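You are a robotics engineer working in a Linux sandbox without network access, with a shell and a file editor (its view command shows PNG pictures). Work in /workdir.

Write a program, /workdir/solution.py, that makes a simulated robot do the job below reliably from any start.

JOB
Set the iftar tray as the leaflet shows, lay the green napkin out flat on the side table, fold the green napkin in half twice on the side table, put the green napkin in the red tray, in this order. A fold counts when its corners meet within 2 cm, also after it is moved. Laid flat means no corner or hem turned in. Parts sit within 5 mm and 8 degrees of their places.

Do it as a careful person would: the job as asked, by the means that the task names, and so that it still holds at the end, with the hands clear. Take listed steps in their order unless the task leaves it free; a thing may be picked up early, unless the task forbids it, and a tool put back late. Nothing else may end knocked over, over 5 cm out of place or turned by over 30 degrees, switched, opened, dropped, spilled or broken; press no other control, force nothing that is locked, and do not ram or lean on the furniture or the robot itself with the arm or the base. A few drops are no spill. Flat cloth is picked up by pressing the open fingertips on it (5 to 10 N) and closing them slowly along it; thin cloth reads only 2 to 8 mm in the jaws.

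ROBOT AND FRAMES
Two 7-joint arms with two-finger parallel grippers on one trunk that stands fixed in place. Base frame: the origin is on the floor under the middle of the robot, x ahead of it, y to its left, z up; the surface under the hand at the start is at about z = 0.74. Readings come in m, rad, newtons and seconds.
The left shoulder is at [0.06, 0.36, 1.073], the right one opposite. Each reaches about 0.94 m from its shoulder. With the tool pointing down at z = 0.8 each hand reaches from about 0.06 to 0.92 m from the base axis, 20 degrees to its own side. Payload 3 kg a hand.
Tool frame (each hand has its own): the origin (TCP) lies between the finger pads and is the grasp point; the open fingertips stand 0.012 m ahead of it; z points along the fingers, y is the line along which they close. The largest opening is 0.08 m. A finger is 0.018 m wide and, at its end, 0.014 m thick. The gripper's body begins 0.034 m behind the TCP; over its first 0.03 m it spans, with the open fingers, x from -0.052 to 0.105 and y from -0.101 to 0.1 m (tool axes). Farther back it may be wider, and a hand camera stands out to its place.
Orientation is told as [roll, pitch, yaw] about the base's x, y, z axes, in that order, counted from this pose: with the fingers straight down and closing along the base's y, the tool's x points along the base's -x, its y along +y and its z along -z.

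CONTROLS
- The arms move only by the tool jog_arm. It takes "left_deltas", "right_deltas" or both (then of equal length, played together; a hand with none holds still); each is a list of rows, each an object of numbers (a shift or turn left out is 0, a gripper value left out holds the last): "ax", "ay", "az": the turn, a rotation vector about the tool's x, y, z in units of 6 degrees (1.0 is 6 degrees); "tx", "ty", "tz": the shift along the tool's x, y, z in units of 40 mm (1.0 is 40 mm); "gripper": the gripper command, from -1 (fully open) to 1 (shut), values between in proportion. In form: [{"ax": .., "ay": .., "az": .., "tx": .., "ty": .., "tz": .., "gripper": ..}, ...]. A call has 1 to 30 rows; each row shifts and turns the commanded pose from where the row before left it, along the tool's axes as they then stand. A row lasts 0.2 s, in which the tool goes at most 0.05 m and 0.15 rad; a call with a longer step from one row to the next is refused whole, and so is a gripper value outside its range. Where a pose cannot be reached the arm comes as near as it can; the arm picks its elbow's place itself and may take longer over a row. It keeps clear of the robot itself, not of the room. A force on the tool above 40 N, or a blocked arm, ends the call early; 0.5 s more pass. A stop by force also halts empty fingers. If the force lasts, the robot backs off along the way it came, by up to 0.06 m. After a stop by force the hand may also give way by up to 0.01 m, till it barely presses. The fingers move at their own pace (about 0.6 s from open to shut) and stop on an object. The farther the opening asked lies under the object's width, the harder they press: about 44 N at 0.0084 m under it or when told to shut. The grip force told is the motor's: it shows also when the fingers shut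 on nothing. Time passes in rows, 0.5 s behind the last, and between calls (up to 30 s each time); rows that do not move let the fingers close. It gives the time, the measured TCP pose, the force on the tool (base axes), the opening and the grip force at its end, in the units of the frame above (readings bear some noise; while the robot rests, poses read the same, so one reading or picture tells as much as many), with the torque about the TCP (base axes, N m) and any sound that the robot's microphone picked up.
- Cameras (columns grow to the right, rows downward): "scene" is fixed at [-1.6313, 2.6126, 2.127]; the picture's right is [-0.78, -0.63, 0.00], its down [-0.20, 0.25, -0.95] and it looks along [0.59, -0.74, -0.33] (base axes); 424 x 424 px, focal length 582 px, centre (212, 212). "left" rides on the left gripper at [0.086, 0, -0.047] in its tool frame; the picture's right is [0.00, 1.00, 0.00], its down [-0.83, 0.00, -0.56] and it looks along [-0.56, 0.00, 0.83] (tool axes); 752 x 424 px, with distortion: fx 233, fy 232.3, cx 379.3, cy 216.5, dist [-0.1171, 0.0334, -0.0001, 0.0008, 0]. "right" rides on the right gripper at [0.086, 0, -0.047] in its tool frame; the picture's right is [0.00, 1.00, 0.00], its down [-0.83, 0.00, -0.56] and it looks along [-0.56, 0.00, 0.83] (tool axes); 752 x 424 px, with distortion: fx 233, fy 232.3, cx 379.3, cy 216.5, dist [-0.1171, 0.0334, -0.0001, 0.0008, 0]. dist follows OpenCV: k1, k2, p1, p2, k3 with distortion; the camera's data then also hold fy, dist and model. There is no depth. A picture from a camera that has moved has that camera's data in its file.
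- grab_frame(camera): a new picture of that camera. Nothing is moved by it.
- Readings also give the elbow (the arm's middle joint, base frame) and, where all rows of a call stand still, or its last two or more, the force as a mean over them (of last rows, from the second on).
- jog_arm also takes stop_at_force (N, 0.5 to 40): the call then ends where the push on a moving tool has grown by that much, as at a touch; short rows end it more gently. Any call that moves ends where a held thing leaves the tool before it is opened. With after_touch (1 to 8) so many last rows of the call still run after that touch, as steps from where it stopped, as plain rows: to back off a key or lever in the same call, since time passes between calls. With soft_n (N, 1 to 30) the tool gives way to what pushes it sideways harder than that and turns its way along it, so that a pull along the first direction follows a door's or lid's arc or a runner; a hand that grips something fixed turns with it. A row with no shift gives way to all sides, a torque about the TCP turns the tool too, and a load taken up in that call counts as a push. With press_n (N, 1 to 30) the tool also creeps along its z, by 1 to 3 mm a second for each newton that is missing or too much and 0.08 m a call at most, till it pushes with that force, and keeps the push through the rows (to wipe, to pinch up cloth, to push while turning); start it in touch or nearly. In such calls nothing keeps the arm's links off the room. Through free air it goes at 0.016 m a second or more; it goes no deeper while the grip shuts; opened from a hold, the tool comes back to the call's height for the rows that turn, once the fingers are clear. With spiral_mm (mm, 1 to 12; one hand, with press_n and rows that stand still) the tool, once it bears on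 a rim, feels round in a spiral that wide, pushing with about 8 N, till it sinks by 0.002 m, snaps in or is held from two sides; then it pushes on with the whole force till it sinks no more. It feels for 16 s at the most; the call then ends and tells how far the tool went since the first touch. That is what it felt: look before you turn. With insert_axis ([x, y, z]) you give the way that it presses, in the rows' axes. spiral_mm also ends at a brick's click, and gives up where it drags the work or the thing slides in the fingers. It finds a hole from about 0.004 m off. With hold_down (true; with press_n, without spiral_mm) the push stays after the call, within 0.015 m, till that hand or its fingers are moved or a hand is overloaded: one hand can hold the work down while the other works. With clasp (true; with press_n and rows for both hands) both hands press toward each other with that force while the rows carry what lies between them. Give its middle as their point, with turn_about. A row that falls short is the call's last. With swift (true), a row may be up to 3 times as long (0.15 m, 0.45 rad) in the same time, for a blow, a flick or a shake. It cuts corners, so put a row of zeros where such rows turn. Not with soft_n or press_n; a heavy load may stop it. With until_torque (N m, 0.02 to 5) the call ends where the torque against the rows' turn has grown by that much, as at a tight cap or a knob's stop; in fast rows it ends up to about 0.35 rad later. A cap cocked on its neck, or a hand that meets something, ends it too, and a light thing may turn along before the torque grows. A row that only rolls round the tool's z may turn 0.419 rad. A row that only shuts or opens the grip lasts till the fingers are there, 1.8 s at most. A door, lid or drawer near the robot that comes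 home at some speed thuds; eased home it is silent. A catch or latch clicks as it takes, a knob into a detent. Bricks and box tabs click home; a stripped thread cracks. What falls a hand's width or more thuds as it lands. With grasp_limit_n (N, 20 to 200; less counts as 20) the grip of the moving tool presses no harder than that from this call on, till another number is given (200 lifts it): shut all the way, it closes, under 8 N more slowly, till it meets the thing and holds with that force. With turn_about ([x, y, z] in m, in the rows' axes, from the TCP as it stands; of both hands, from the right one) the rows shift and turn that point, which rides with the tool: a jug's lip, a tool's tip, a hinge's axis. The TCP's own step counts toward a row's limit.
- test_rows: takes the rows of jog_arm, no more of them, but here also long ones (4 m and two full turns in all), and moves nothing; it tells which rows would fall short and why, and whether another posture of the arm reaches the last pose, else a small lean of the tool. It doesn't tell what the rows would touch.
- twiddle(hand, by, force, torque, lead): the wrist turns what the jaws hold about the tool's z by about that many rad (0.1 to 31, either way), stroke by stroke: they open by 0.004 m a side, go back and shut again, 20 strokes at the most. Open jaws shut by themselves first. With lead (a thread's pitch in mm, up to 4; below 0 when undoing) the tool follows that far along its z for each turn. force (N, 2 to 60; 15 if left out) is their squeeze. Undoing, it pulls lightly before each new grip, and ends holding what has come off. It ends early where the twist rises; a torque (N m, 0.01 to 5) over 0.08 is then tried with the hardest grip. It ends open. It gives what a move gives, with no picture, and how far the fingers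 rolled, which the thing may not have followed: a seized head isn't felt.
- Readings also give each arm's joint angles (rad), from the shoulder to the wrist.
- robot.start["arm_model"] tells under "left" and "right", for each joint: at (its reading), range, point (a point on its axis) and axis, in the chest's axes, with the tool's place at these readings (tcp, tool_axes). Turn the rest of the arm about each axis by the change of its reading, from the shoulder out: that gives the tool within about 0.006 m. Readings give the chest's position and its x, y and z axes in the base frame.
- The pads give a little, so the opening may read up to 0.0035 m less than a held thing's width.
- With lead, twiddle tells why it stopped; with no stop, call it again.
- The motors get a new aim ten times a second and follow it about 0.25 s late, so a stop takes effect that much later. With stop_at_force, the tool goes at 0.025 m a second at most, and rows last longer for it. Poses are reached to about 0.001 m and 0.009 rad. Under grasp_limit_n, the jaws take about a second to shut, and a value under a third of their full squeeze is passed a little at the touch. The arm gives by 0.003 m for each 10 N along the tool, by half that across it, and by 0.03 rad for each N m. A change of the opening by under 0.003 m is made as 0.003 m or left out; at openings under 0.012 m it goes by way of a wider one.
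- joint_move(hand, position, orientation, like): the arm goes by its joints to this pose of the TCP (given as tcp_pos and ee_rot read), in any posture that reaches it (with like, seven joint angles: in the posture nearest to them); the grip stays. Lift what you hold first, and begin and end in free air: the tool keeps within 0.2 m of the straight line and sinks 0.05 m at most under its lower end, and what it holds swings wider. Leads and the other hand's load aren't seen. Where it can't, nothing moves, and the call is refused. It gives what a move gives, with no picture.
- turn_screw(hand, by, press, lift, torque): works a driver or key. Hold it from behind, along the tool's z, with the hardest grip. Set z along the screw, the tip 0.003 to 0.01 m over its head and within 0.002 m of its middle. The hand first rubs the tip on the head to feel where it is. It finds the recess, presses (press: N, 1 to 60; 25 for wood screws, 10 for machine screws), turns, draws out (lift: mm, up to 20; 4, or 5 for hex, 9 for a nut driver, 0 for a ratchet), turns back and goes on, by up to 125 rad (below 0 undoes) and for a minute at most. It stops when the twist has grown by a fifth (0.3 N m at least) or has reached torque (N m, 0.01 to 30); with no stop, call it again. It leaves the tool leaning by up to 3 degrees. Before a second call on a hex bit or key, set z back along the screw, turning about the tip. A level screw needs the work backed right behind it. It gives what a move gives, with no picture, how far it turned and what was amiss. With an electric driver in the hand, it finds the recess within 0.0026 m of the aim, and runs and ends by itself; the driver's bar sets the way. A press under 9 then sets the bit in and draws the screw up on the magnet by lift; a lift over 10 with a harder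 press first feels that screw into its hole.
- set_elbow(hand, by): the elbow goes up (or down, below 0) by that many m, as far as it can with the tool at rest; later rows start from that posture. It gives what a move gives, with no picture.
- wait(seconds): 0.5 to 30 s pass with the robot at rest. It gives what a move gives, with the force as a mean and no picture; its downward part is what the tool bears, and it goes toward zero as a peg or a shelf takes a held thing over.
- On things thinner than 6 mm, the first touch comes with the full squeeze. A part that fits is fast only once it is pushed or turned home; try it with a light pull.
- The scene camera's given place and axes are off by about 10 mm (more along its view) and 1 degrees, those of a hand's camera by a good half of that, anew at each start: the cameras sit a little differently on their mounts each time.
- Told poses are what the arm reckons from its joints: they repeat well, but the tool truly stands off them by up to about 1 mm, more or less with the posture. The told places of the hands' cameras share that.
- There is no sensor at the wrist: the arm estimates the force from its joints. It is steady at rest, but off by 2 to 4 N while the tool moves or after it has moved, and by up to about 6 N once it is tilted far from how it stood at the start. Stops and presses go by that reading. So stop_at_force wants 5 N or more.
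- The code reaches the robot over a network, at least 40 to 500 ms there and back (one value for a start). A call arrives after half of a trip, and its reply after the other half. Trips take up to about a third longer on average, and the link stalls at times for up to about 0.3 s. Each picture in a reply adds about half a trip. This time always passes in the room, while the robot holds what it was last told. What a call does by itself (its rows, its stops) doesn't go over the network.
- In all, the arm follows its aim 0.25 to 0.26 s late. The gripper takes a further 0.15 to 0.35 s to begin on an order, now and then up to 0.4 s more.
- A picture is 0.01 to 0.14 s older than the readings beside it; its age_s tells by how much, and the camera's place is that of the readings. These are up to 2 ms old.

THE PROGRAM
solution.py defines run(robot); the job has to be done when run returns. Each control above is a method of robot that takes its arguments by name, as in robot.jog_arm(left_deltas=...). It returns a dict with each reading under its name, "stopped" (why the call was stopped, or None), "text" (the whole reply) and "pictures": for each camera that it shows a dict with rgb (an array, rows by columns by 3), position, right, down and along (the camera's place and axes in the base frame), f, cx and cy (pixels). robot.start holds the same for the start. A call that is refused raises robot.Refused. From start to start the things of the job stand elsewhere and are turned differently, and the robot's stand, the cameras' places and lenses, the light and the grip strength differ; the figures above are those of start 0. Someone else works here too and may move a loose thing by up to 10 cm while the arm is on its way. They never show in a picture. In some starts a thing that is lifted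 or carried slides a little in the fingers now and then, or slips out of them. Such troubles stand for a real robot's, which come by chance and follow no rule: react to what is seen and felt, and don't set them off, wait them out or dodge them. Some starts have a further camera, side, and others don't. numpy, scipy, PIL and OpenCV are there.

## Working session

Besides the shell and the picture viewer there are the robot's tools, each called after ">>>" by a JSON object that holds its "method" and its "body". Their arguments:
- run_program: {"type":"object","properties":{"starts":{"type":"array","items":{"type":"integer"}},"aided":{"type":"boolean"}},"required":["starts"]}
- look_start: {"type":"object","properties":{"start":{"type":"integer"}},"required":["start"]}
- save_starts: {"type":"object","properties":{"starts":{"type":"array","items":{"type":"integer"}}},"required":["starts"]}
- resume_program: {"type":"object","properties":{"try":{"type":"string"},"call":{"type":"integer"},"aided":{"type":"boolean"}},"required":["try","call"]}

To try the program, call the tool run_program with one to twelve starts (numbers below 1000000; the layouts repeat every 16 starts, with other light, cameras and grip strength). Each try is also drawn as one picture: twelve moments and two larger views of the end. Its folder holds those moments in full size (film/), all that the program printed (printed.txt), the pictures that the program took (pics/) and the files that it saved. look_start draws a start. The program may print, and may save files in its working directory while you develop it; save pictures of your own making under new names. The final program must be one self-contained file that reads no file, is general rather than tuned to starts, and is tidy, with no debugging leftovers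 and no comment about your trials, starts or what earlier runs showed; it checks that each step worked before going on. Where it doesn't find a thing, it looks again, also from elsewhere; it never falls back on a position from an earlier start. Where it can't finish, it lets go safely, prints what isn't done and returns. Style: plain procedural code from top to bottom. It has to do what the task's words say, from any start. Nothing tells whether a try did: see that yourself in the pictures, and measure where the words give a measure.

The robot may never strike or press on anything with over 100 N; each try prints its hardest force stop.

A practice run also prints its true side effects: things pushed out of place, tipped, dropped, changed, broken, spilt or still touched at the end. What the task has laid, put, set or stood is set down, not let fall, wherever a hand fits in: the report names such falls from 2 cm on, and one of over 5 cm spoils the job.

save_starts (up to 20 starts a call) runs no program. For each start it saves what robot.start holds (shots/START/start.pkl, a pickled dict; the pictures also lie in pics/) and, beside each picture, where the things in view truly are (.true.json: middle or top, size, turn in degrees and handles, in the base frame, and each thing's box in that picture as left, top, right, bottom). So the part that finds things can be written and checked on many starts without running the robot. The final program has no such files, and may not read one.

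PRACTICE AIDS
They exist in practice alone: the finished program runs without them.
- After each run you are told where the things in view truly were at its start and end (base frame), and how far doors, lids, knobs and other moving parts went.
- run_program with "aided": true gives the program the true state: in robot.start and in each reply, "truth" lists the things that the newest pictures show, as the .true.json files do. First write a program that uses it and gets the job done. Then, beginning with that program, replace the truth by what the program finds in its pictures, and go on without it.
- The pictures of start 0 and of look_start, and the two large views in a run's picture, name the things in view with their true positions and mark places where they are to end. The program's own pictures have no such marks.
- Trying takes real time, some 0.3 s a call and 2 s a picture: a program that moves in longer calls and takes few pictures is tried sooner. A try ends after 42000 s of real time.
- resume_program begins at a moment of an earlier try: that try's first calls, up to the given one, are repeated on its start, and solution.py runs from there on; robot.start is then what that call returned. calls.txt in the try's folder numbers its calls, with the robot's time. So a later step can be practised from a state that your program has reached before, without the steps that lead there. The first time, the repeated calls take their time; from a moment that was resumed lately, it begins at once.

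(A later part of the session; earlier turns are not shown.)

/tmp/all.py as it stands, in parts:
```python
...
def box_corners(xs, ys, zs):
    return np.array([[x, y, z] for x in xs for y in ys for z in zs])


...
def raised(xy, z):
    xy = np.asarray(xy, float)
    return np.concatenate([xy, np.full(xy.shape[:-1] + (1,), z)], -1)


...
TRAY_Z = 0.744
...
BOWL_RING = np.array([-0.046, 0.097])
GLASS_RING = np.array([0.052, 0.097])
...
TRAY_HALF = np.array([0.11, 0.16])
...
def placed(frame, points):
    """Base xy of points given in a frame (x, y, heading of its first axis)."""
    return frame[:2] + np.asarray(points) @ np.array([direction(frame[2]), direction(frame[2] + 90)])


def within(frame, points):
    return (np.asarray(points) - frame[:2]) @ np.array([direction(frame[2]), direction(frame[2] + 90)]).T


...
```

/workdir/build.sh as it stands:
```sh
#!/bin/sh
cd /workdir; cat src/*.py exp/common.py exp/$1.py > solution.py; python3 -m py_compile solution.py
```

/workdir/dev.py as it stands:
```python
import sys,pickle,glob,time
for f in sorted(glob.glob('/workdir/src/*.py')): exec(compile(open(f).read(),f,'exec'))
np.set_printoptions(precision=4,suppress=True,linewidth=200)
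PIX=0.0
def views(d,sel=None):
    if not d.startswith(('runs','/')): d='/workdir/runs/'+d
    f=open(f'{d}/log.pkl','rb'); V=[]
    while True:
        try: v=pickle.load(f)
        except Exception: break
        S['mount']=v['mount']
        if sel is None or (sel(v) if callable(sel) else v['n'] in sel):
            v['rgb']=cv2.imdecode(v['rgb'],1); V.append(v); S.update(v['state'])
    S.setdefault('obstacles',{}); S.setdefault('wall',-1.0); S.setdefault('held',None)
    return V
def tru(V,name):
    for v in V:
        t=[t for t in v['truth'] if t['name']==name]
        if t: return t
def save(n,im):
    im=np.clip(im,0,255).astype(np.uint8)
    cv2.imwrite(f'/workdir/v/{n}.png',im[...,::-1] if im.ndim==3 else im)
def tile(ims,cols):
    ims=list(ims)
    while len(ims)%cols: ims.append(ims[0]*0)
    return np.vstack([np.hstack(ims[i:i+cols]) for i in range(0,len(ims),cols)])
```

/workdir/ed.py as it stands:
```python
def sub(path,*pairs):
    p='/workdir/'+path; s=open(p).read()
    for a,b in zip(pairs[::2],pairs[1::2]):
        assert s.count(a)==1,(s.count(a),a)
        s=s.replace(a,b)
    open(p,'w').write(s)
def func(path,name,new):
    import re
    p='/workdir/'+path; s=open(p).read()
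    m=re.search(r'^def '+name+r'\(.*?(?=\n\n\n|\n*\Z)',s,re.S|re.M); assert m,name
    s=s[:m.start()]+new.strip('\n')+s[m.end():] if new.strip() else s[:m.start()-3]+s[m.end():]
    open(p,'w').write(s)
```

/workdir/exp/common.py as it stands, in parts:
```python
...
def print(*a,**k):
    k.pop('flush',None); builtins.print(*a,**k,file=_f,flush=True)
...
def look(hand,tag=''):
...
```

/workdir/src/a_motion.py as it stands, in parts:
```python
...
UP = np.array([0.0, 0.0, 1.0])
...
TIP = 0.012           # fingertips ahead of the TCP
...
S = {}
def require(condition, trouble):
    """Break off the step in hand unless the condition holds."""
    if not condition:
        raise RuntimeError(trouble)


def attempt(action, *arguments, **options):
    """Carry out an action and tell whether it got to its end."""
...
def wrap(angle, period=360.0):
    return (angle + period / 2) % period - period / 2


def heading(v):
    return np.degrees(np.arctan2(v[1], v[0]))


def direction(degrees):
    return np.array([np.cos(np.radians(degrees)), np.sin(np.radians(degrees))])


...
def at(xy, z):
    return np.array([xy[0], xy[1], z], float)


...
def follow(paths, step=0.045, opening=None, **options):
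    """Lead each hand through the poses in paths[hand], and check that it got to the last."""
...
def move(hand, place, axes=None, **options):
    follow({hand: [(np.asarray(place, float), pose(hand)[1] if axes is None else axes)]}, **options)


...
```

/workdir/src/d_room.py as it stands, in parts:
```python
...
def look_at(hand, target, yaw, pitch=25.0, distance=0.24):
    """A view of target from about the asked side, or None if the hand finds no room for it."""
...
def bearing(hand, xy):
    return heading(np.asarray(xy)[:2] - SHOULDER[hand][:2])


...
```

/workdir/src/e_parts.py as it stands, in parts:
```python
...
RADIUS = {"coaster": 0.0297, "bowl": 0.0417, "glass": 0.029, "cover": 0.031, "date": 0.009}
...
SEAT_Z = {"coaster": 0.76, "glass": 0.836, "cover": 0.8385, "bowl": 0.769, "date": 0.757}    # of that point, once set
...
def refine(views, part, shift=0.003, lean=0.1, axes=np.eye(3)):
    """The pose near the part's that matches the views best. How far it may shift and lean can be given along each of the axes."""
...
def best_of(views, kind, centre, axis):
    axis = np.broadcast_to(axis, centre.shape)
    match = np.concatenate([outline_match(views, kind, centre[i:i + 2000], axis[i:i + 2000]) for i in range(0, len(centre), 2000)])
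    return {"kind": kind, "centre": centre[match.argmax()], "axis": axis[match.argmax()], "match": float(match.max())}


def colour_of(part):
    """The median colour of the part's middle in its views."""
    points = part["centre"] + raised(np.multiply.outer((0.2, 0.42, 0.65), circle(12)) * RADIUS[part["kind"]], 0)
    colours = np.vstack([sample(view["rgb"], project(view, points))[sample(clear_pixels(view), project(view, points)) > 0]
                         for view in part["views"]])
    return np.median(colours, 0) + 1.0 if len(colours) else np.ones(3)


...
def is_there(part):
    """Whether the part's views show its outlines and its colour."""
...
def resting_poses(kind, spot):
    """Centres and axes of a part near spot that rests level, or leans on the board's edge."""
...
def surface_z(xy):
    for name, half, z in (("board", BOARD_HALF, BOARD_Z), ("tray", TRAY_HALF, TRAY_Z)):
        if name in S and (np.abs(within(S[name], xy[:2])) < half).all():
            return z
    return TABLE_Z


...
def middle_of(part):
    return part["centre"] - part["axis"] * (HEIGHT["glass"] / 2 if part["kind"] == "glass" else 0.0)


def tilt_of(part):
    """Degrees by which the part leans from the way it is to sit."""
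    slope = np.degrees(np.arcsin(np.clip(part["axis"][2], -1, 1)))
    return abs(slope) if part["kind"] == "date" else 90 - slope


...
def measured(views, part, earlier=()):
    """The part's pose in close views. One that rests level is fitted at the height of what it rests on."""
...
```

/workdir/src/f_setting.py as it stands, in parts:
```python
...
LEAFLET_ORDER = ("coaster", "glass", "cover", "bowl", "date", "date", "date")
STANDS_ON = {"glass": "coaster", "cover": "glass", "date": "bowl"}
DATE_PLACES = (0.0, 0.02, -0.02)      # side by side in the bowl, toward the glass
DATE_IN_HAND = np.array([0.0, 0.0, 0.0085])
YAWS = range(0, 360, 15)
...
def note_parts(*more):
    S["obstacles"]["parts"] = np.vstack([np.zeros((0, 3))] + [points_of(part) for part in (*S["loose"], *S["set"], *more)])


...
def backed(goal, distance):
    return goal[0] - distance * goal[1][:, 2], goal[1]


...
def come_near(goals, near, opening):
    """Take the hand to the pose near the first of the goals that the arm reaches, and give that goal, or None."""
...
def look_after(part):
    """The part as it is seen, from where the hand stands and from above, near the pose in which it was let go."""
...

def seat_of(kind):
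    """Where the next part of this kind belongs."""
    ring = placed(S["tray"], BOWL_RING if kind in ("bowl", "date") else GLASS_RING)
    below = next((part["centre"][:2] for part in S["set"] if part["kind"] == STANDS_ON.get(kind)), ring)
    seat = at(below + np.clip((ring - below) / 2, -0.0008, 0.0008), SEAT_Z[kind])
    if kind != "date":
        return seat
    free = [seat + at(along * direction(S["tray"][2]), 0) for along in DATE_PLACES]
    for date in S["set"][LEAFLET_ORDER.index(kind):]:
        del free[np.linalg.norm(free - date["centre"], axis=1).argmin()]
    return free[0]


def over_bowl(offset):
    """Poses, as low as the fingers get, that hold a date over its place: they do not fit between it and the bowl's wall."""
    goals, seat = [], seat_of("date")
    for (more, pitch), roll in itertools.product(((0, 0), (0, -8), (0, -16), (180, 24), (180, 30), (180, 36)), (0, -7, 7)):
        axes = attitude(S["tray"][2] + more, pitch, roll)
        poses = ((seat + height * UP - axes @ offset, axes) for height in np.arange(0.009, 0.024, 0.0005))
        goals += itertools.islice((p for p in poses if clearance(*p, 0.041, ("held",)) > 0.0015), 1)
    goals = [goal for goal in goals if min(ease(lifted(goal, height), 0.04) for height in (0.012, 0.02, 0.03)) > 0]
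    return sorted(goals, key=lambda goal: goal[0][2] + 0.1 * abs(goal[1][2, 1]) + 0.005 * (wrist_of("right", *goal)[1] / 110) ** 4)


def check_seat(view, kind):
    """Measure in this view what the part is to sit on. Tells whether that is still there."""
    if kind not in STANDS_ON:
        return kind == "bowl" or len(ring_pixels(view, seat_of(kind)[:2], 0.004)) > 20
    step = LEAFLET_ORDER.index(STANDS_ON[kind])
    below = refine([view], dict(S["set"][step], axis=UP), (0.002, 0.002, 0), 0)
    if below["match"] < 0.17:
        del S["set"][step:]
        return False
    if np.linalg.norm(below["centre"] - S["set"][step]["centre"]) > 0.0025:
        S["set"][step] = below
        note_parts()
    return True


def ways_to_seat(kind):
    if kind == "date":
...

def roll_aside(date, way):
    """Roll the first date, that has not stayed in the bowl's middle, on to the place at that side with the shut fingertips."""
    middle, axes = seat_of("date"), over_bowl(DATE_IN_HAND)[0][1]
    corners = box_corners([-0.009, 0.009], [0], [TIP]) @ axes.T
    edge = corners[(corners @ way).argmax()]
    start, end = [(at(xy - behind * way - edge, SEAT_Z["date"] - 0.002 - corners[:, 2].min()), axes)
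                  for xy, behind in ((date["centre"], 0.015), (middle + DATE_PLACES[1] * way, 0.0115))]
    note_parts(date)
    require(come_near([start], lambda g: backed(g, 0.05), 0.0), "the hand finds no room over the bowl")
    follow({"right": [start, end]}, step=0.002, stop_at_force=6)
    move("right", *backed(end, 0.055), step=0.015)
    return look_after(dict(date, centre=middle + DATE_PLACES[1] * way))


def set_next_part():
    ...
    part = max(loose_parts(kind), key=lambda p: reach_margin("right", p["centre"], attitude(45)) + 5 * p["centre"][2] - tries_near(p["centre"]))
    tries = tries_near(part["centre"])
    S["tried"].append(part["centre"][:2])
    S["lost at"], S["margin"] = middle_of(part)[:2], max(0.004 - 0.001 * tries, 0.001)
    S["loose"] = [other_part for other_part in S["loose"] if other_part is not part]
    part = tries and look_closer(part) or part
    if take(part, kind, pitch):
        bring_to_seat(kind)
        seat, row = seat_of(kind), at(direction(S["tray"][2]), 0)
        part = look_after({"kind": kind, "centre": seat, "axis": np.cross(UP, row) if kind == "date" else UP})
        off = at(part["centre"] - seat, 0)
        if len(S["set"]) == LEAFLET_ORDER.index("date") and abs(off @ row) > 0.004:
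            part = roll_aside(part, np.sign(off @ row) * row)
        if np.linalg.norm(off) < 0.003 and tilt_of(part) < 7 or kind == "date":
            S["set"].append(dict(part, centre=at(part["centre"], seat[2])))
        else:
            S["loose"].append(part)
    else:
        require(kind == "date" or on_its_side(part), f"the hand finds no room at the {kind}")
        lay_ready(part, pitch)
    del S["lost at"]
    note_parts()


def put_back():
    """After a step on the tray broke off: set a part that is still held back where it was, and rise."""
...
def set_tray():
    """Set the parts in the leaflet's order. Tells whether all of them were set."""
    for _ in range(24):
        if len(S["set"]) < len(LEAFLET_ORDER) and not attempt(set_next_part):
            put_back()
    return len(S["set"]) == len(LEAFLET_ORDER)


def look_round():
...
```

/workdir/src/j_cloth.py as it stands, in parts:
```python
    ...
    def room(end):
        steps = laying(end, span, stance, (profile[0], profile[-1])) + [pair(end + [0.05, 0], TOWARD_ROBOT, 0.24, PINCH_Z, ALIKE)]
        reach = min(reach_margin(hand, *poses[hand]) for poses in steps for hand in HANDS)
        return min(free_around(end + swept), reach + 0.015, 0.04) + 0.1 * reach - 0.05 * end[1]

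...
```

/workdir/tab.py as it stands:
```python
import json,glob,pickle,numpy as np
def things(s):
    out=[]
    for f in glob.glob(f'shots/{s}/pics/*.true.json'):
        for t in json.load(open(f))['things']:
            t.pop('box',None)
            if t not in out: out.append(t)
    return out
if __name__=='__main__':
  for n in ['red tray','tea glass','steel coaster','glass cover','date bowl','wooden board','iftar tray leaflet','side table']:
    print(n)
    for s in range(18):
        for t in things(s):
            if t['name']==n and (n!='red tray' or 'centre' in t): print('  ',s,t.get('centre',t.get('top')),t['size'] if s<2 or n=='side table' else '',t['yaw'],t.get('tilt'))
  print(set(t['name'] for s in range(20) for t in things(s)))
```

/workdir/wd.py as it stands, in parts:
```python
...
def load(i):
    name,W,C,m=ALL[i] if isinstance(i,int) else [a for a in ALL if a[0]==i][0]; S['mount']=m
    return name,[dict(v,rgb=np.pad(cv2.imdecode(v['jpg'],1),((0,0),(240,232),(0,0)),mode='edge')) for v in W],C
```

```bash
cd /workdir; for f in runs/08[3-6]_start*/log.txt runs/09[23]_start*/log.txt; do echo -n "${f:5:3}_${f:14:2} "; grep "^TRUE" $f | tail -1 | sed 's/ z0\.[0-9]*//g; s/  */ /g; s/TRUE//; s/ t0\.0//g; s/ |//g' | cut -c1-200; echo; done | grep date | head -50; grep -n "RING\b\|RING =" src/c_tray.py | head; python3 - <<'E'
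import json,glob
t=json.load(open(glob.glob('shots/0/pics/*right.true.json')[0]))
t=t if isinstance(t,list) else t.get('things',t)
for x in t:
    if 'date' in x['name']: print({k:v for k,v in x.items() if k!='box'})
E
```

```text
083_0/  cove [3.3 4.2] t0 bowl [ 1.9 -1.6] t0 coas [2.3 3.3] t0 date [-21.1 -1.4] t90 y0 date [-0.2 -2.5] t44 y4 date [20. -0.5] t136 y-1 glas [3.3 4.2] t0
083_1/  cove [2.2 2.7] t0 bowl [2.2 1.4] t0 coas [1.2 2.5] t0 date [0.3 1. ] t44 y-1 date [21.5 1.4] t44 y0 glas [2.2 2.7] t0
083_10  cove [-3.6 -2.1] t0 bowl [0.3 0.2] t0 coas [-3.6 -1.1] t0 date [-1.7 0.2] t44 y1 date [19.3 2.5] t44 y-3 glas [-3.6 -1.1] t0
083_11  cove [3. 0.6] t0 bowl [0.1 1. ] t0 coas [2. 0.8] t0 date [20. 2.2] t136 y-1 date [0.1 1. ] t44 y-1 glas [2. 0.8] t0
083_4/  cove [4.4 2.6] t0 bowl [0.6 3.2] t0 coas [5.4 2.7] t0 date [-1.4 3. ] t44 y-1 glas [4.4 2.6] t0
083_6/  cove [0.1 3.4] t0 bowl [-0.6 -0.1] t0 coas [0.3 2.4] t0 date [7.5 0.2] t0 y0 glas [0.3 2.4] t0
084_33  cove [1.4 0.6] t0 bowl [ 1.4 -0.8] t0 coas [ 1.6 -0.4] t0 date [24.7 -1.1] t44 y2 date [ 5.5 -1.2] t0 y3 glas [1.4 0.6] t0
084_35  cove [-1.6 0.1] t0 bowl [1.2 0.2] t0 coas [-1.3 -1.9] t0 date [24.7 -1.1] t180 y-3 date [6.2 1. ] t0 y2 glas [-1.4 -0.9] t0
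084_37  cove [ 2.4 -0.8] t0 bowl [-1.7 -2.3] t0 coas [ 1.4 -0.8] t0 date [18.3 -3. ] t44 y4 date [-1.8 -3.3] t44 y1 glas [ 2.4 -0.8] t0
084_38  cove [0.4 0.4] t0 bowl [-1.6 -1.3] t0 coas [-0.6 0.2] t0 date [17.8 -2.2] t44 y8 date [-21.8 -1.4] t44 y-1 date [-3.5 -1.6] t44 y1 glas [0.4 0.4] t0
084_39  cove [ 1.7 -1.9] t0 bowl [-0.3 -0.2] t0 coas [ 0.7 -0.9] t0 date [-22.3 -0.8] t0 y0 date [-1.3 -1.2] t0 y0 date [18.7 -1.5] t0 y-1 glas [ 1.7 -1.9] t0
084_40  cove [-0.8 -0.8] t0 bowl [ 0.5 -1.5] t0 coas [-0.4 0.1] t0 date [ 1.4 -1.9] t0 y0 date [-19.6 -1. ] t180 y1 date [21.1 -1.1] t0 y-1 glas [-0.8 -0.8] t0
084_42  cove [1.3 0.9] t0 bowl [-0.7 0.2] t0 coas [0.3 0.9] t0 date [18.3 -0.5] t44 y1 date [-0.7 -0.8] t44 y0 glas [1.3 0.9] t0
084_45  cove [ 1.9 -1.4] t0 bowl [ 1.2 -0.6] t0 coas [ 0.7 -0.7] t0 date [ 0.2 -0.8] t44 y0 date [20.8 -1.2] t44 y2 date [-22.1 -1.9] t77 y2 glas [ 1.9 -1.4] t0
084_46  cove [ 0.2 -1.5] t0 bowl [-0.4 -0.6] t0 coas [ 1.4 -2.3] t0 date [-20.7 -1.1] t0 y1 date [-1.4 -0.8] t0 y1 date [18.8 -0.3] t0 y1 glas [ 1.2 -1.3] t0
084_47  cove [-2.7 0.9] t0 bowl [-0.7 0.2] t0 coas [-1.7 -0.1] t0 date [-0.7 -0.8] t44 y0 date [20.3 0.6] t44 y-6 glas [-2.7 0.9] t0
084_52  cove [-0.4 0. ] t0 bowl [-0.2 0.1] t0 coas [-1.3 -1.1] t0 date [20.2 -1.4] t44 y0 date [-22.3 -0.6] t44 y1 date [-0.2 0.1] t44 y-1 glas [-0.4 0. ] t0
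086_48  cove [-0.9 -0.5] t0 bowl [1. 0.5] t0 coas [-0.8 0.5] t0 date [-18. 0.5] t180 y0 date [21.1 1.4] t44 y0 date [ 2. -0.6] t136 y0 glas [-0.9 -0.5] t0
086_50  cove [-1. 3.6] t0 bowl [-0.5 1.8] t0 coas [-1.4 1.6] t0 date [19.7 0.6] t0 y-3 date [-20.3 -0.1] t180 y0 date [-1.4 2. ] t0 y-2 glas [-1.2 2.6] t0
086_51  cove [-1.6 0.1] t0 bowl [-0.6 -1.1] t0 coas [-0.6 0.2] t0 date [18.5 -0.1] t136 y-1 date [-1.4 -2.2] t0 y1 date [-21. -0.3] t180 y0 glas [-0.6 0.2] t0
086_53  cove [-0.6 -0.7] t0 bowl [-0.7 -1.3] t0 coas [-1.5 1.3] t0 date [ 0.3 -2.3] t44 y-2 date [19.3 -2. ] t44 y1 date [-20.7 -1.6] t0 y5 glas [-0.6 0.3] t0
086_54  cove [-1.9 2.1] t0 bowl [ 0.4 -0.9] t0 coas [0.1 2.4] t0 date [ 0.6 -1.9] t44 y4 glas [-0.9 2.2] t0
086_56  cove [ 0.1 -1.2] t0 bowl [-1.2 -0.5] t0 coas [-1.7 -0.3] t0 date [18.5 0.3] t0 y1 date [-20.9 0.9] t180 y-2 date [-2.1 -0.1] t0 y-1 glas [-0.8 -0.8] t0
086_58  cove [-1.7 1.9] t0 bowl [-0.7 -0.8] t0 coas [-0.7 0.9] t0 date [-20.7 -2.1] t44 y0 date [ 0.3 -0.8] t44 y0 date [20.3 0.6] t44 y-4 glas [-0.7 1.9] t0
086_59  cove [ 4. -0.7] t0 bowl [-0.4 -2. ] t0 coas [ 2. -0.2] t0 date [ 0.3 -3.2] t44 y2 glas [ 3. -0.4] t0
086_60  cove [ 0.5 -0.2] t0 bowl [-0.2 -1. ] t0 coas [ 0.5 -0.2] t0 date [ 1.2 -2.8] t44 y4 date [-19.6 -0.7] t0 y0 date [21.2 -1. ] t44 y0 glas [-0.5 -0.4] t0
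086_62  cove [ 3.3 -1.9] t0 bowl [-0.3 -1.6] t0 coas [ 1.4 -2.3] t0 date [19.1 -2.2] t44 y1 date [-1.1 -2.7] t0 y1 date [-22.5 -2.5] t44 y2 glas [ 2.4 -2.1] t0
086_68  cove [ 1.7 -0.7] t0 bowl [-0.2 0.1] t0 coas [1.5 0.3] t0 date [-19.3 -0.2] t0 y1 date [19.9 0.5] t44 y0 date [-0.2 0.1] t44 y0 glas [ 1.7 -0.7] t0
092_49  cove [ 2.5 -0.3] t0 bowl [0.3 0. ] t0 coas [0.4 0.4] t0 date [-19.1 1. ] t45 y0 date [20.5 0.2] t44 y0 date [1.1 1.2] t0 y-1 glas [ 1.6 -0.4] t0
093_51  cove [-1.6 0.1] t0 bowl [-0.7 -0.1] t0 coas [-0.7 1.2] t0 date [19.3 1. ] t136 y-3 date [-0.6 -1.1] t0 y0 glas [-1.6 0.1] t0
093_53  cove [0.5 2.2] t0 bowl [ 0.3 -1.3] t0 coas [0.5 2.2] t0 date [ 1.3 -2.4] t0 y-2 date [21.3 -2.1] t44 y1 date [-17.6 0.3] t19 y-5 glas [0.5 2.2] t0
093_54  cove [ 1.6 -0.4] t0 bowl [-0.4 -2.1] t0 coas [-0.4 -0.7] t0 date [-0.7 -0.1] t44 y0 date [-21.1 0.7] t137 y-3 date [23.8 -1.3] t18 y1 glas [ 0.6 -0.6] t0
093_55  cove [1.7 0.1] t0 bowl [-0.3 -1.2] t0 coas [0.7 1.1] t0 date [18.7 -0.5] t0 y2 date [-1.3 -1.2] t0 y0 date [-21.3 -1.8] t44 y-9 glas [0.7 0.1] t0
093_56  cove [ 0.5 -0.3] t0 bowl [-0.8 0.4] t0 coas [-0.4 0.1] t0 date [19.8 0.7] t0 y1 date [-21.4 -0. ] t180 y0 date [0.6 0.8] t0 y0 glas [ 0.5 -0.3] t0
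093_57  cove [-0.3 0.9] t0 bowl [-0.9 -1.6] t0 coas [ 0.6 -0.2] t0 date [ 0.2 -0.6] t44 y1 date [20.2 -1.4] t44 y0 date [-21.9 -0.7] t180 y0 glas [0.7 0.8] t0
093_59  cove [-0.4 -1.7] t0 bowl [-0.4 -2. ] t0 coas [-0.2 -0.7] t0 date [19.3 -1.7] t136 y2 date [-0.4 -2. ] t44 y1 date [-19.8 -1.2] t44 y1 glas [-0.2 -0.7] t0
093_61  cove [1.4 0.5] t0 bowl [1.9 0.6] t0 coas [ 0.7 -0.7] t0 date [-3. -0.5] t90 y-2 date [16.5 -0.2] t0 y0 date [-21.6 0.3] t136 y-2 glas [0.5 0.3] t0
093_62  cove [-2.7 -2. ] t0 bowl [-0.4 -0.6] t0 coas [-1.9 -0.8] t0 date [20.9 -0.9] t44 y-2 date [-2.4 -0.9] t44 y1 date [-22.5 -2.5] t44 y6 glas [-2.9 -1. ] t0
093_63  cove [ 1.3 -1.1] t0 bowl [-0.7 -0.8] t0 coas [ 0.3 -0.1] t0 date [-19.7 -1.1] t0 y0 date [22.3 -1.4] t90 y1 date [ 0.3 -0.8] t44 y5 glas [ 1.3 -0.1] t0
093_68  cove [1.4 1.2] t0 bowl [0.8 0.2] t0 coas [1.5 0.3] t0 date [20. -0.4] t0 y-2 date [-23.4 0.3] t22 y1 date [1.8 0.3] t44 y0 glas [1.4 1.2] t0
8:BOWL_RING = np.array([-0.046, 0.097])
9:GLASS_RING = np.array([0.052, 0.097])
93:            if abs(np.linalg.norm(glass - bowl) - (GLASS_RING - BOWL_RING)[0]) < 0.012:
95:                frame[:2] = (bowl + glass) / 2 - placed(frame, (BOWL_RING + GLASS_RING) / 2)
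107:            ring = min((BOWL_RING, GLASS_RING), key=lambda r: np.linalg.norm(placed(tray, r) - centre))
{'name': 'date bowl', 'centre': [0.495, -0.474, 0.762], 'size': [0.084, 0.082, 0.025], 'yaw': -90.0, 'tilt': 0, 'foot_top_z': [0.75, 0.775]}
{'name': 'date', 'centre': [0.35, -0.45, 0.749], 'size': [0.036, 0.018, 0.017], 'yaw': 60.0, 'tilt': 180, 'foot_top_z': [0.74, 0.757]}
{'name': 'date', 'centre': [0.393, -0.556, 0.759], 'size': [0.036, 0.018, 0.017], 'yaw': -13.0, 'tilt': 0, 'foot_top_z': [0.75, 0.767]}
{'name': 'date', 'centre': [0.491, -0.623, 0.749], 'size': [0.036, 0.018, 0.017], 'yaw': 180.0, 'tilt': 180, 'foot_top_z': [0.74, 0.757]}
```

```bash
cd /workdir; cat > t48.py <<'E'
exec(open('dev.py').read())
for d in sum([sorted(glob.glob(f'runs/{r}_start*')) for r in sys.argv[1:]],[]):
    V=views(d,lambda v:'survey' in v['tag'] and 'look_closer' not in v['tag'])[:3]
    if not V: continue
    D=[t for v in V for t in v['truth'] if t['name']=='date']; P={tuple(t['centre']) for t in D}
    out=[]
    for p in P:
        c=colour_of(dict(kind='date',centre=np.array(p),views=V)); out.append(f"{c[0]:.0f}/{c[0]/c[1]:.2f}/{c[0]/c[2]:.2f}")
    o2=[]
    for q in ([0,TRAY_HALF[1]],[0,-TRAY_HALF[1]+.015],[-TRAY_HALF[0]+.015,0],[0,0]):
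        c=colour_of(dict(kind='date',centre=at(placed(S['tray'],np.array(q)),.752),views=V)); o2.append(f"{c[0]:.0f}/{c[0]/c[1]:.2f}/{c[0]/c[2]:.2f}")
    print(d[-2:],*out,' | ',*o2)
E
python3 t48.py 093 086 2>&1 | head -24; grep -h "^survey" runs/093_start{51,61}/log.txt | cut -c1-420 | head -8; grep -n "def show" -A8 exp/common.py | cut -c1-250
```

```text
51 71/1.63/1.95 71/1.69/2.09 73/1.78/2.35  |  1/1.00/1.00 1/1.00/1.00 124/1.82/1.88 1/1.00/1.00
53 73/1.74/2.21 70/1.83/2.43 71/1.65/1.97  |  1/1.00/1.00 92/1.87/1.97 1/1.00/1.00 1/1.00/1.00
54 71/1.87/2.63 68/1.73/2.18 67/1.81/2.48  |  51/2.12/2.55 1/1.00/1.00 1/1.00/1.00 1/1.00/1.00
55 62/1.62/1.92 44/1.74/2.07 64/1.66/1.94  |  89/1.36/1.32 105/1.65/1.63 80/1.94/1.99 109/1.95/1.98
56 71/1.56/1.84 68/1.77/2.43 74/1.66/2.06  |  134/1.00/0.99 1/1.00/1.00 1/1.00/1.00 1/1.00/1.00
57 72/1.57/1.89 76/1.59/1.91 86/1.62/1.95  |  1/1.00/1.00 1/1.00/1.00 1/1.00/1.00 1/1.00/1.00
59 61/1.69/2.18 67/1.65/2.09 62/1.76/2.32  |  1/1.00/1.00 116/1.78/1.84 1/1.00/1.00 116/2.06/2.29
61 62/1.68/2.14 66/1.78/2.44 63/1.83/2.52  |  1/1.00/1.00 1/1.00/1.00 1/1.00/1.00 1/1.00/1.00
62 70/1.68/2.20 68/1.65/2.01 61/1.74/2.35  |  86/1.54/1.68 1/1.00/1.00 119/2.09/2.27 124/2.07/2.34
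63 76/1.65/1.97 76/1.78/2.32 100/1.59/1.85  |  1/1.00/1.00 138/1.79/1.92 82/2.06/2.29 139/2.04/2.28
68 72/1.57/1.79 70/1.71/2.09 66/1.55/1.75  |  1/1.00/1.00 105/1.98/1.94 46/2.56/2.56 116/2.04/2.15
48 68/1.70/2.19 58/1.73/2.11 70/1.67/2.12  |  1/1.00/1.00 151/1.34/1.37 1/1.00/1.00 1/1.00/1.00
50 94/1.81/2.41 80/1.87/2.60 88/1.78/2.23  |  120/1.31/1.45 1/1.00/1.00 163/1.80/1.92 158/2.36/2.72
51 72/1.66/1.95 71/1.69/2.09 71/1.82/2.37  |  1/1.00/1.00 1/1.00/1.00 123/1.81/1.86 1/1.00/1.00
53 74/1.76/2.18 67/1.81/2.58 71/1.69/2.03  |  1/1.00/1.00 96/1.85/1.95 1/1.00/1.00 1/1.00/1.00
54 71/1.87/2.63 67/1.72/2.23 65/1.81/2.50  |  50/2.15/2.61 1/1.00/1.00 1/1.00/1.00 1/1.00/1.00
56 70/1.58/1.88 68/1.79/2.34 73/1.68/2.09  |  130/1.18/1.14 1/1.00/1.00 1/1.00/1.00 1/1.00/1.00
57 77/1.56/1.86 72/1.62/2.03 86/1.59/1.95  |  1/1.00/1.00 1/1.00/1.00 1/1.00/1.00 1/1.00/1.00
58 100/1.63/1.99 98/1.67/2.14 77/1.71/2.14  |  1/1.00/1.00 1/1.00/1.00 1/1.00/1.00 1/1.00/1.00
59 60/1.71/2.22 67/1.68/2.09 63/1.75/2.25  |  1/1.00/1.00 117/1.75/1.80 1/1.00/1.00 115/2.09/2.30
60 91/1.69/2.14 98/1.65/1.96 95/1.70/2.07  |  1/1.00/1.00 1/1.00/1.00 1/1.00/1.00 1/1.00/1.00
62 72/1.74/2.23 68/1.68/2.03 64/1.73/2.29  |  88/1.46/1.59 1/1.00/1.00 120/2.09/2.26 124/2.08/2.35
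68 72/1.60/1.89 70/1.71/2.12 67/1.58/1.76  |  1/1.00/1.00 103/1.91/1.91 52/2.19/2.28 117/2.05/2.13
survey cove 0.40 [ 0.566 -0.224  0.767] e[-1  1  1] 0/0 | bowl 0.58 [ 0.365 -0.252  0.761] e[-1  0 -1] 1/0 | coas 0.48 [ 0.474 -0.321  0.755] e[ 1  0 -3] 5/0 | date 0.52 [ 0.272 -0.335  0.749] e[ 0 -1  0] 4/180 y-2 | date 0.52 [ 0.265 -0.24   0.749] e[ 0 -2  0] 2/180 y-0 | date 0.46 [ 0.481 -0.234  0.76 ] e[-1  0  1] 4/0 y2 | glas 0.44 [ 0.587 -0.427  0.784] e[2 2 0] 2/0
survey date 0.53 [ 0.273 -0.334  0.748] e[ 1  0 -1] 3/180 y2
survey date 0.23 [ 0.269 -0.094  0.748] e[-51 -31  -9] 24/0 y-78
survey 
survey date 0.25 [ 0.271 -0.064  0.753] e[-49  -1  -4] 15/0 y-68
survey 
survey date 0.27 [ 0.271 -0.063  0.751] e[-49   0  -6] 18/0 y-68 | date 0.25 [ 0.266 -0.099  0.756] e[-54 -36  -1] 2/0 y86
survey date 0.22 [0.577 0.043 0.753] e[253  87 -22] 8/180 y-47
87:def show(p):
88-    k=p['kind']; m=p['centre']+p['axis']*MID[k]; o=f"{k[:4]} {p.get('match',0):.2f} {m.round(3)} "
89-    if not tr(NAME[k]): return o+f"{tilt_of(p):.0f}"
90-    T=min(tr(NAME[k]),key=lambda t:np.linalg.norm(m-t['centre']))
91-    return o+f"e{np.round((m-T['centre'])*1000).astype(int)} {tilt_of(p):.0f}/{T['tilt']}"+(f" y{wrap(heading(p['axis'])-T['yaw']-(90 if k=='glass' else 0),180):.0f}" if k=='date' or tilt_of(p)>60 else '')
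92-def tray_truth():
93-    T=[t for t in tr('red tray') if 'centre' in t]
94-    if not T: return
95-    F=np.r_[T[0]['centre'][:2],T[0]['yaw']]; o=[]
```

```bash
cd /workdir; python3 - <<'E'
from ed import *
F='src/f_setting.py'
sub(F,'DATE_PLACES = (0.0, 0.02, -0.02)      # side by side in the bowl, toward the glass\n','FIRST_DATE = LEAFLET_ORDER.index("date")\nDATE_PLACES = (0.0, 0.019, -0.019)    # side by side in the bowl, toward the glass\n')
func(F,'look_closer','''def close_views(middle, views=()):
    """These views, and as many more from close by as make two."""
    views = list(views)
    for more in (50, -20, 100):
        if len(views) < 2:
            views += filter(None, [look_at("right", middle, bearing("right", middle) + more, 30, 0.2)])
    require(views, "there is no room for a close look")
    return views


def look_closer(part, views=()):
    """The part as two close views show it near the pose it was last known in, or None if it is not there."""
    middle = middle_of(part)
    views = close_views(middle, views)
    if part["kind"] == "date":
        part = best_of(views, "date", *resting_poses("date", middle[:2]))
    part = measured(views, part)
    return part if is_there(part) and part["match"] > 0.19 else None
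''')
func(F,'seat_of','''def seat_of(kind):
    """Where a part of this kind belongs; for dates, the middle of their row."""
    ring = placed(S["tray"], BOWL_RING if kind in ("bowl", "date") else GLASS_RING)
    below = next((part["centre"][:2] for part in S["set"] if part["kind"] == STANDS_ON.get(kind)), ring)
    return at(below + np.clip((ring - below) / 2, -0.0008, 0.0008), SEAT_Z[kind])


def in_row(along):
    """The place in the bowl that far along the row of dates."""
    return seat_of("date") + along * at(direction(S["tray"][2]), 0)


def row_so_far():
    """How far along the row each date in the bowl lies."""
    return [(date["centre"] - seat_of("date"))[:2] @ direction(S["tray"][2]) for date in S["set"][FIRST_DATE:]]


def next_in_row():
    """The place for the next date, moved a little where a neighbour leaves it too little room."""
    free = list(DATE_PLACES)
    for along in row_so_far():
        del free[np.abs(np.subtract(free, along)).argmin()]
    crowding = sum(np.sign(free[0] - along) * max(2 * RADIUS["date"] + 0.0005 - abs(free[0] - along), 0) for along in row_so_far())
    return in_row(free[0] + np.clip(crowding, -0.0025, 0.0025))


def dates_in_bowl(views):
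    """The dates that these views show in the bowl."""
    row, across = at(direction(S["tray"][2]), 0), raised(direction(S["tray"][2] + np.array([70, 80, 90, 100, 110])).T, 0)
    centres = seat_of("date") + np.multiply.outer(np.arange(-0.026, 0.027, 0.002), row)
    guesses = [best_of(views, "date", np.repeat(centre + np.outer([-0.003, 0, 0.003], across[2]), 5, 0), np.tile(across, (3, 1))) for centre in centres]
    dates = []
    for guess in sorted(guesses, key=lambda date: -date["match"]):
        if guess["match"] > 0.15 and all(abs((guess["centre"] - date["centre"]) @ row) > 0.014 for date in dates):
            dates += filter(is_there, [refine(views, guess, (0.001, 0.001, 0), (0.05, 0.05, 0))])
    return dates[:len(DATE_PLACES)]


def count_dates(*views):
    """Look into the bowl, and take the dates that lie in it as set."""
    S["set"][FIRST_DATE:] = dates_in_bowl(close_views(seat_of("date"), views))
    note_parts()
''')
sub(F,'goals, seat = [], seat_of("date")','goals, seat = [], next_in_row()')
func(F,'roll_aside','''def roll_aside(along):
    """Roll the first date, that has not stayed in the bowl's middle, on to the place at that side with the shut fingertips."""
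    side, axes = np.sign(along), over_bowl(DATE_IN_HAND)[0][1]
    corners = box_corners([-0.009, 0.009], [0], [TIP]) @ axes.T
    edge = corners[(side * corners[:, :2] @ direction(S["tray"][2])).argmax()]
    start, end = [(at(in_row(side * way) - edge, SEAT_Z["date"] - 0.002 - corners[:, 2].min()), axes)
                  for way in (abs(along) - 0.015, DATE_PLACES[1] - 0.011)]
    require(come_near([start], lambda g: backed(g, 0.05), 0.0), "the hand finds no room over the bowl")
    follow({"right": [start, end]}, step=0.002, stop_at_force=6)
    move("right", *backed(end, 0.055), step=0.015)
    count_dates(look("right"))


def check_set(kind):
    """Look at the part that was just let go on its seat. It counts as set if it is in its place, and as loose if not."""
    if kind == "date":
        S["lost at"] = seat_of(kind)[:2]
        count_dates(look("right"))
        if len(row_so_far()) == 1 and 0.0035 < abs(row_so_far()[0]) < DATE_PLACES[1] - 0.0035:
            roll_aside(row_so_far()[0])
    else:
        part = look_after({"kind": kind, "centre": seat_of(kind), "axis": UP})
        if np.linalg.norm((part["centre"] - seat_of(kind))[:2]) < 0.003 and tilt_of(part) < 7:
            S["set"].append(dict(part, centre=at(part["centre"], SEAT_Z[kind])))
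        else:
            S["loose"].append(part)
''')
s=open(F).read()
a=s.index('        seat, row = seat_of(kind), at(direction'); b=s.index('    else:\n        require(kind == "date" or on_its_side')
open(F,'w').write(s[:a]+'        check_set(kind)\n'+s[b:])
sub(F,'''not attempt(set_next_part):
            put_back()
''','''not attempt(set_next_part):
            put_back()
            if len(S["set"]) >= FIRST_DATE:
                attempt(count_dates)
''')
E
cat > t49.py <<'E'
exec(open('dev.py').read())
for d in sum([sorted(glob.glob(f'runs/{r}_start*')) for r in sys.argv[1:]],[]):
    V=views(d,lambda v:'look_after' in v['tag'] and 'lay_ready' not in v['tag'])
    for a,b in zip(V,V[1:]):
        if b['n']!=a['n']+1 or 'look_closer' not in b['tag'] or 'look_closer' in a['tag']: continue
        B=[t for t in b['truth'] if t['name']=='date bowl']
        if not B or surface_z(np.array(B[0]['centre']))!=TRAY_Z: continue
        S['set']=[dict(kind='bowl',centre=np.array(B[0]['centre']))]; S['mount']=b['mount']
        T={tuple(t['centre']):t for t in a['truth']+b['truth'] if t['name']=='date' and np.linalg.norm(np.array(t['centre'])-seat_of('date'))<.04}
        F=np.r_[seat_of('date')[:2],S['tray'][2]]; t0=time.time(); D=dates_in_bowl([a,b]); o=[]
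        for p in D:
            t=min(T.values(),key=lambda t:np.linalg.norm(p['centre']-t['centre'])) if T else None
            o.append(f"{p['match']:.2f}"+(f"{((within(F,p['centre'][:2])-within(F,np.array(t['centre'][:2])))*1000).round().astype(int)}y{wrap(heading(p['axis'])-t['yaw'],180):.0f}" if t else ''))
        print(d[5:8],d[-2:],len(T),len(D),'' if len(T)==len(D) else 'XXX',*o)
E
python3 t49.py 093 086 2>&1 | head -100
```

```text
093 51 0 0 
093 51 1 1  0.51[0 0]y2
093 51 3 1 XXX 0.39[ 0 -1]y3
093 53 0 0 
093 53 1 1  0.51[1 0]y-2
093 53 2 2  0.47[ 1 -1]y1 0.37[0 0]y-0
093 53 3 3  0.38[ 0 -1]y-2 0.39[ 0 -1]y-1 0.42[0 0]y1
093 54 0 0 
093 54 1 1  0.52[ 0 -1]y-0
093 54 2 2  0.50[ 0 -1]y-2 0.43[0 0]y1
093 54 3 3  0.48[0 0]y-0 0.45[ 0 -1]y-0 0.40[ 0 -1]y2
093 55 0 0 
093 55 1 1  0.49[1 1]y3
093 55 2 2  0.41[1 1]y5 0.32[-1  1]y4
093 55 3 3  0.40[1 2]y0 0.36[1 1]y-2 0.30[0 1]y2
093 56 0 0 
093 56 1 1  0.48[1 0]y-2
093 56 2 2  0.40[1 0]y1 0.24[ 2 -1]y-8
093 56 3 3  0.39[0 0]y7 0.40[1 0]y-2 0.29[0 0]y1
093 57 0 0 
093 57 1 1  0.53[-1 -1]y3
093 57 2 2  0.51[-1 -1]y2 0.42[0 0]y4
093 57 3 3  0.48[-1  0]y5 0.47[0 0]y5 0.45[ 0 -1]y-0
093 59 0 0 
093 59 1 1  0.48[-1  1]y3
093 59 2 2  0.45[-1  1]y0 0.37[-1  1]y0
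093 59 3 3  0.42[-2  1]y4 0.38[-1  1]y6 0.39[-1  1]y6
093 61 0 0 
093 61 1 1  0.51[-1  0]y-2
093 61 1 1  0.50[ 0 -1]y0
093 61 2 2  0.51[ 0 -1]y-1 0.40[-1 -1]y-1
093 61 3 3  0.45[ 0 -1]y-1 0.40[-1  0]y-2 0.35[-1  0]y-0
093 62 0 0 
093 62 1 1  0.46[ 1 -1]y-1
093 62 2 2  0.41[ 0 -2]y1 0.33[1 0]y-2
093 62 3 3  0.37[0 0]y5 0.35[ 0 -1]y2 0.30[1 0]y4
093 63 0 0 
093 63 1 1  0.54[0 0]y-1
093 63 2 2  0.51[0 0]y0 0.42[1 0]y-0
093 63 3 3  0.44[0 0]y0 0.48[0 0]y1 0.48[0 0]y1
093 68 0 0 
093 68 1 1  0.52[-1  0]y1
093 68 2 2  0.48[-2  0]y-1 0.40[-2  0]y-1
093 68 3 3  0.43[-2  0]y0 0.42[-1  0]y2 0.39[0 0]y1
086 48 0 0 
086 48 1 1  0.52[0 1]y1
086 48 2 2  0.51[0 0]y1 0.40[ 0 -1]y1
086 48 3 3  0.45[0 1]y4 0.41[0 0]y2 0.46[0 0]y3
086 50 0 0 
086 50 1 1  0.50[0 0]y1
086 50 2 2  0.42[0 0]y1 0.30[0 0]y-4
086 50 3 3  0.38[0 0]y2 0.37[0 0]y1 0.29[0 0]y3
086 51 0 0 
086 51 1 1  0.52[0 0]y1
086 51 2 2  0.40[ 0 -1]y4 0.28[1 0]y2
086 51 3 3  0.40[-1  0]y0 0.39[0 0]y0 0.32[0 1]y2
086 53 0 0 
086 53 1 1  0.51[0 0]y1
086 53 2 2  0.49[ 0 -1]y1 0.40[1 0]y-0
086 53 3 3  0.41[1 0]y2 0.41[1 0]y2 0.37[0 0]y-0
086 54 0 0 
086 54 1 1  0.52[-1  0]y1
086 56 0 0 
086 56 1 1  0.48[0 0]y-0
086 56 2 2  0.43[ 0 -1]y-1 0.27[ 0 -1]y1
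086 56 3 3  0.36[0 0]y-1 0.34[-1 -1]y10 0.32[1 0]y-0
086 58 0 0 
086 58 1 1  0.51[ 0 -1]y-0
086 58 2 2  0.47[-1 -1]y-0 0.40[-1  0]y-2
086 58 3 3  0.49[-1 -1]y-1 0.46[-1  0]y-6 0.46[ 0 -1]y0
086 59 0 0 
086 59 1 1  0.48[-1  1]y3
086 60 0 0 
086 60 1 1  0.53[0 1]y0
086 60 2 2  0.49[0 0]y-1 0.38[1 0]y-5
086 60 3 3  0.47[-1  0]y-0 0.47[0 0]y-0 0.51[0 1]y-1
086 62 0 0 
086 62 1 1  0.47[0 0]y1
086 62 2 2  0.40[-1 -1]y2 0.34[1 0]y-3
086 62 3 3  0.33[-1 -1]y8 0.36[0 0]y-4 0.31[0 0]y-0
086 68 0 0 
086 68 1 1  0.51[0 0]y0
086 68 2 2  0.50[0 0]y-2 0.37[-1 -1]y1
086 68 3 3  0.40[0 0]y-0 0.42[0 0]y0 0.41[-1  0]y1
```

```bash
cd /workdir; ./build.sh e24; wc -l src/*.py solution.py; python -c "import ast;ast.parse(open('solution.py').read())"; grep -n "seat_of\|roll_aside\|fold_again\|lies_folded\|lies_flat" src/*.py exp/common.py exp/e24.py fake.py | head -50; cat exp/e24.py
```

```text
   218 src/a_motion.py
    91 src/b_camera.py
   124 src/c_tray.py
   268 src/d_room.py
   305 src/e_parts.py
   429 src/f_setting.py
   151 src/h_napkin.py
   139 src/i_air.py
   400 src/j_cloth.py
    16 src/k_run.py
  2308 solution.py
  4449 total
src/f_setting.py:143:    there = grips_of(dict(part, centre=seat_of(kind), axis=UP), kind)
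src/f_setting.py:236:                   - 0.5 * abs(np.linalg.norm(xy - SHOULDER["right"][:2]) - 0.42) + 0.2 * np.linalg.norm(xy - seat_of("cover")[:2]))
src/f_setting.py:254:def seat_of(kind):
src/f_setting.py:263:    return seat_of("date") + along * at(direction(S["tray"][2]), 0)
src/f_setting.py:268:    return [(date["centre"] - seat_of("date"))[:2] @ direction(S["tray"][2]) for date in S["set"][FIRST_DATE:]]
src/f_setting.py:283:    centres = seat_of("date") + np.multiply.outer(np.arange(-0.026, 0.027, 0.002), row)
src/f_setting.py:294:    S["set"][FIRST_DATE:] = dates_in_bowl(close_views(seat_of("date"), views))
src/f_setting.py:312:        return kind == "bowl" or len(ring_pixels(view, seat_of(kind)[:2], 0.004)) > 20
src/f_setting.py:327:    return ranked([(goal, 0) for goal in ways_to_put(seat_of(kind), 90)], min(gap("right") + 0.016, MAX_GAP))
src/f_setting.py:345:def roll_aside(along):
src/f_setting.py:361:        S["lost at"] = seat_of(kind)[:2]
src/f_setting.py:364:            roll_aside(row_so_far()[0])
src/f_setting.py:366:        part = look_after({"kind": kind, "centre": seat_of(kind), "axis": UP})
src/f_setting.py:367:        if np.linalg.norm((part["centre"] - seat_of(kind))[:2]) < 0.003 and tilt_of(part) < 7:
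src/h_napkin.py:124:def lies_flat(napkin, leeway):
src/h_napkin.py:134:def lies_folded(napkin, leeway):
src/j_cloth.py:290:def fold_again(shear):
src/j_cloth.py:383:            if LAY in done and lies_folded(napkin, 0.0 if in_tray else 0.006) and mishaps < 3:
src/j_cloth.py:390:            elif lies_flat(napkin, min(0.0005 * turns, 0.006)) and mishaps < 3:
src/j_cloth.py:393:                fold_again(shear_of(napkin))
exp/common.py:78:    for n in ('lift_napkin','take_lowest_corner','take_side_corner','lay_flat','fold_once','fold_again','draw_into_tray','free_the_hands'): spy(n,lambda *a,n=n:keep(n+str(S['robot'].n)))
exp/common.py:123:    F,sd,ms=rectangle_of(n); o=f"   area {n['area']/0.09:.3f} {int(n['whole'])} {F.round(3)} {(sd*1000).round()} {(ms*1000).round()} blunt {1000*bluntness(n):.0f} flat {int(lies_flat(n,0))} folded {int(lies_folded(n,0))}"+(f' shear {1000*shear_of(n):.0f}' if n['area']>.083 else '')
exp/common.py:130:    for n in ('lift_napkin','take_lowest_corner','take_side_corner','lay_flat','fold_once','fold_again','slide_over_edge','take_crease','put_in_tray','free_the_hands'): spy(n,lambda *a:(jts(),tr('green napkin') and nap()))
def main(robot):
    global spread,put_back,free_the_hands
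    spy_tray(); spy_cloth(); s0=spread; p0=put_back; f0=free_the_hands; count={'s':0,'p':0,'f':0}
    def limit(k,n):
        count[k]+=1
        if count[k]>n: raise Enough
    def spread(*a): limit('s',5); s0(*a)
    def put_back(): limit('p',5); p0()
    def free_the_hands(): limit('f',7); f0()
    real=S['robot']; truth=S['truth']
    class Keep(dict): pass
    _go()
    tray_truth()
def _go():
    done=set()
    if any(attempt(look_round) for _ in range(3)) and set_tray():
        done.add(SET); see_to_napkin(done)
        for hand in HANDS: attempt(park,hand)
    print('DONE',done)
```

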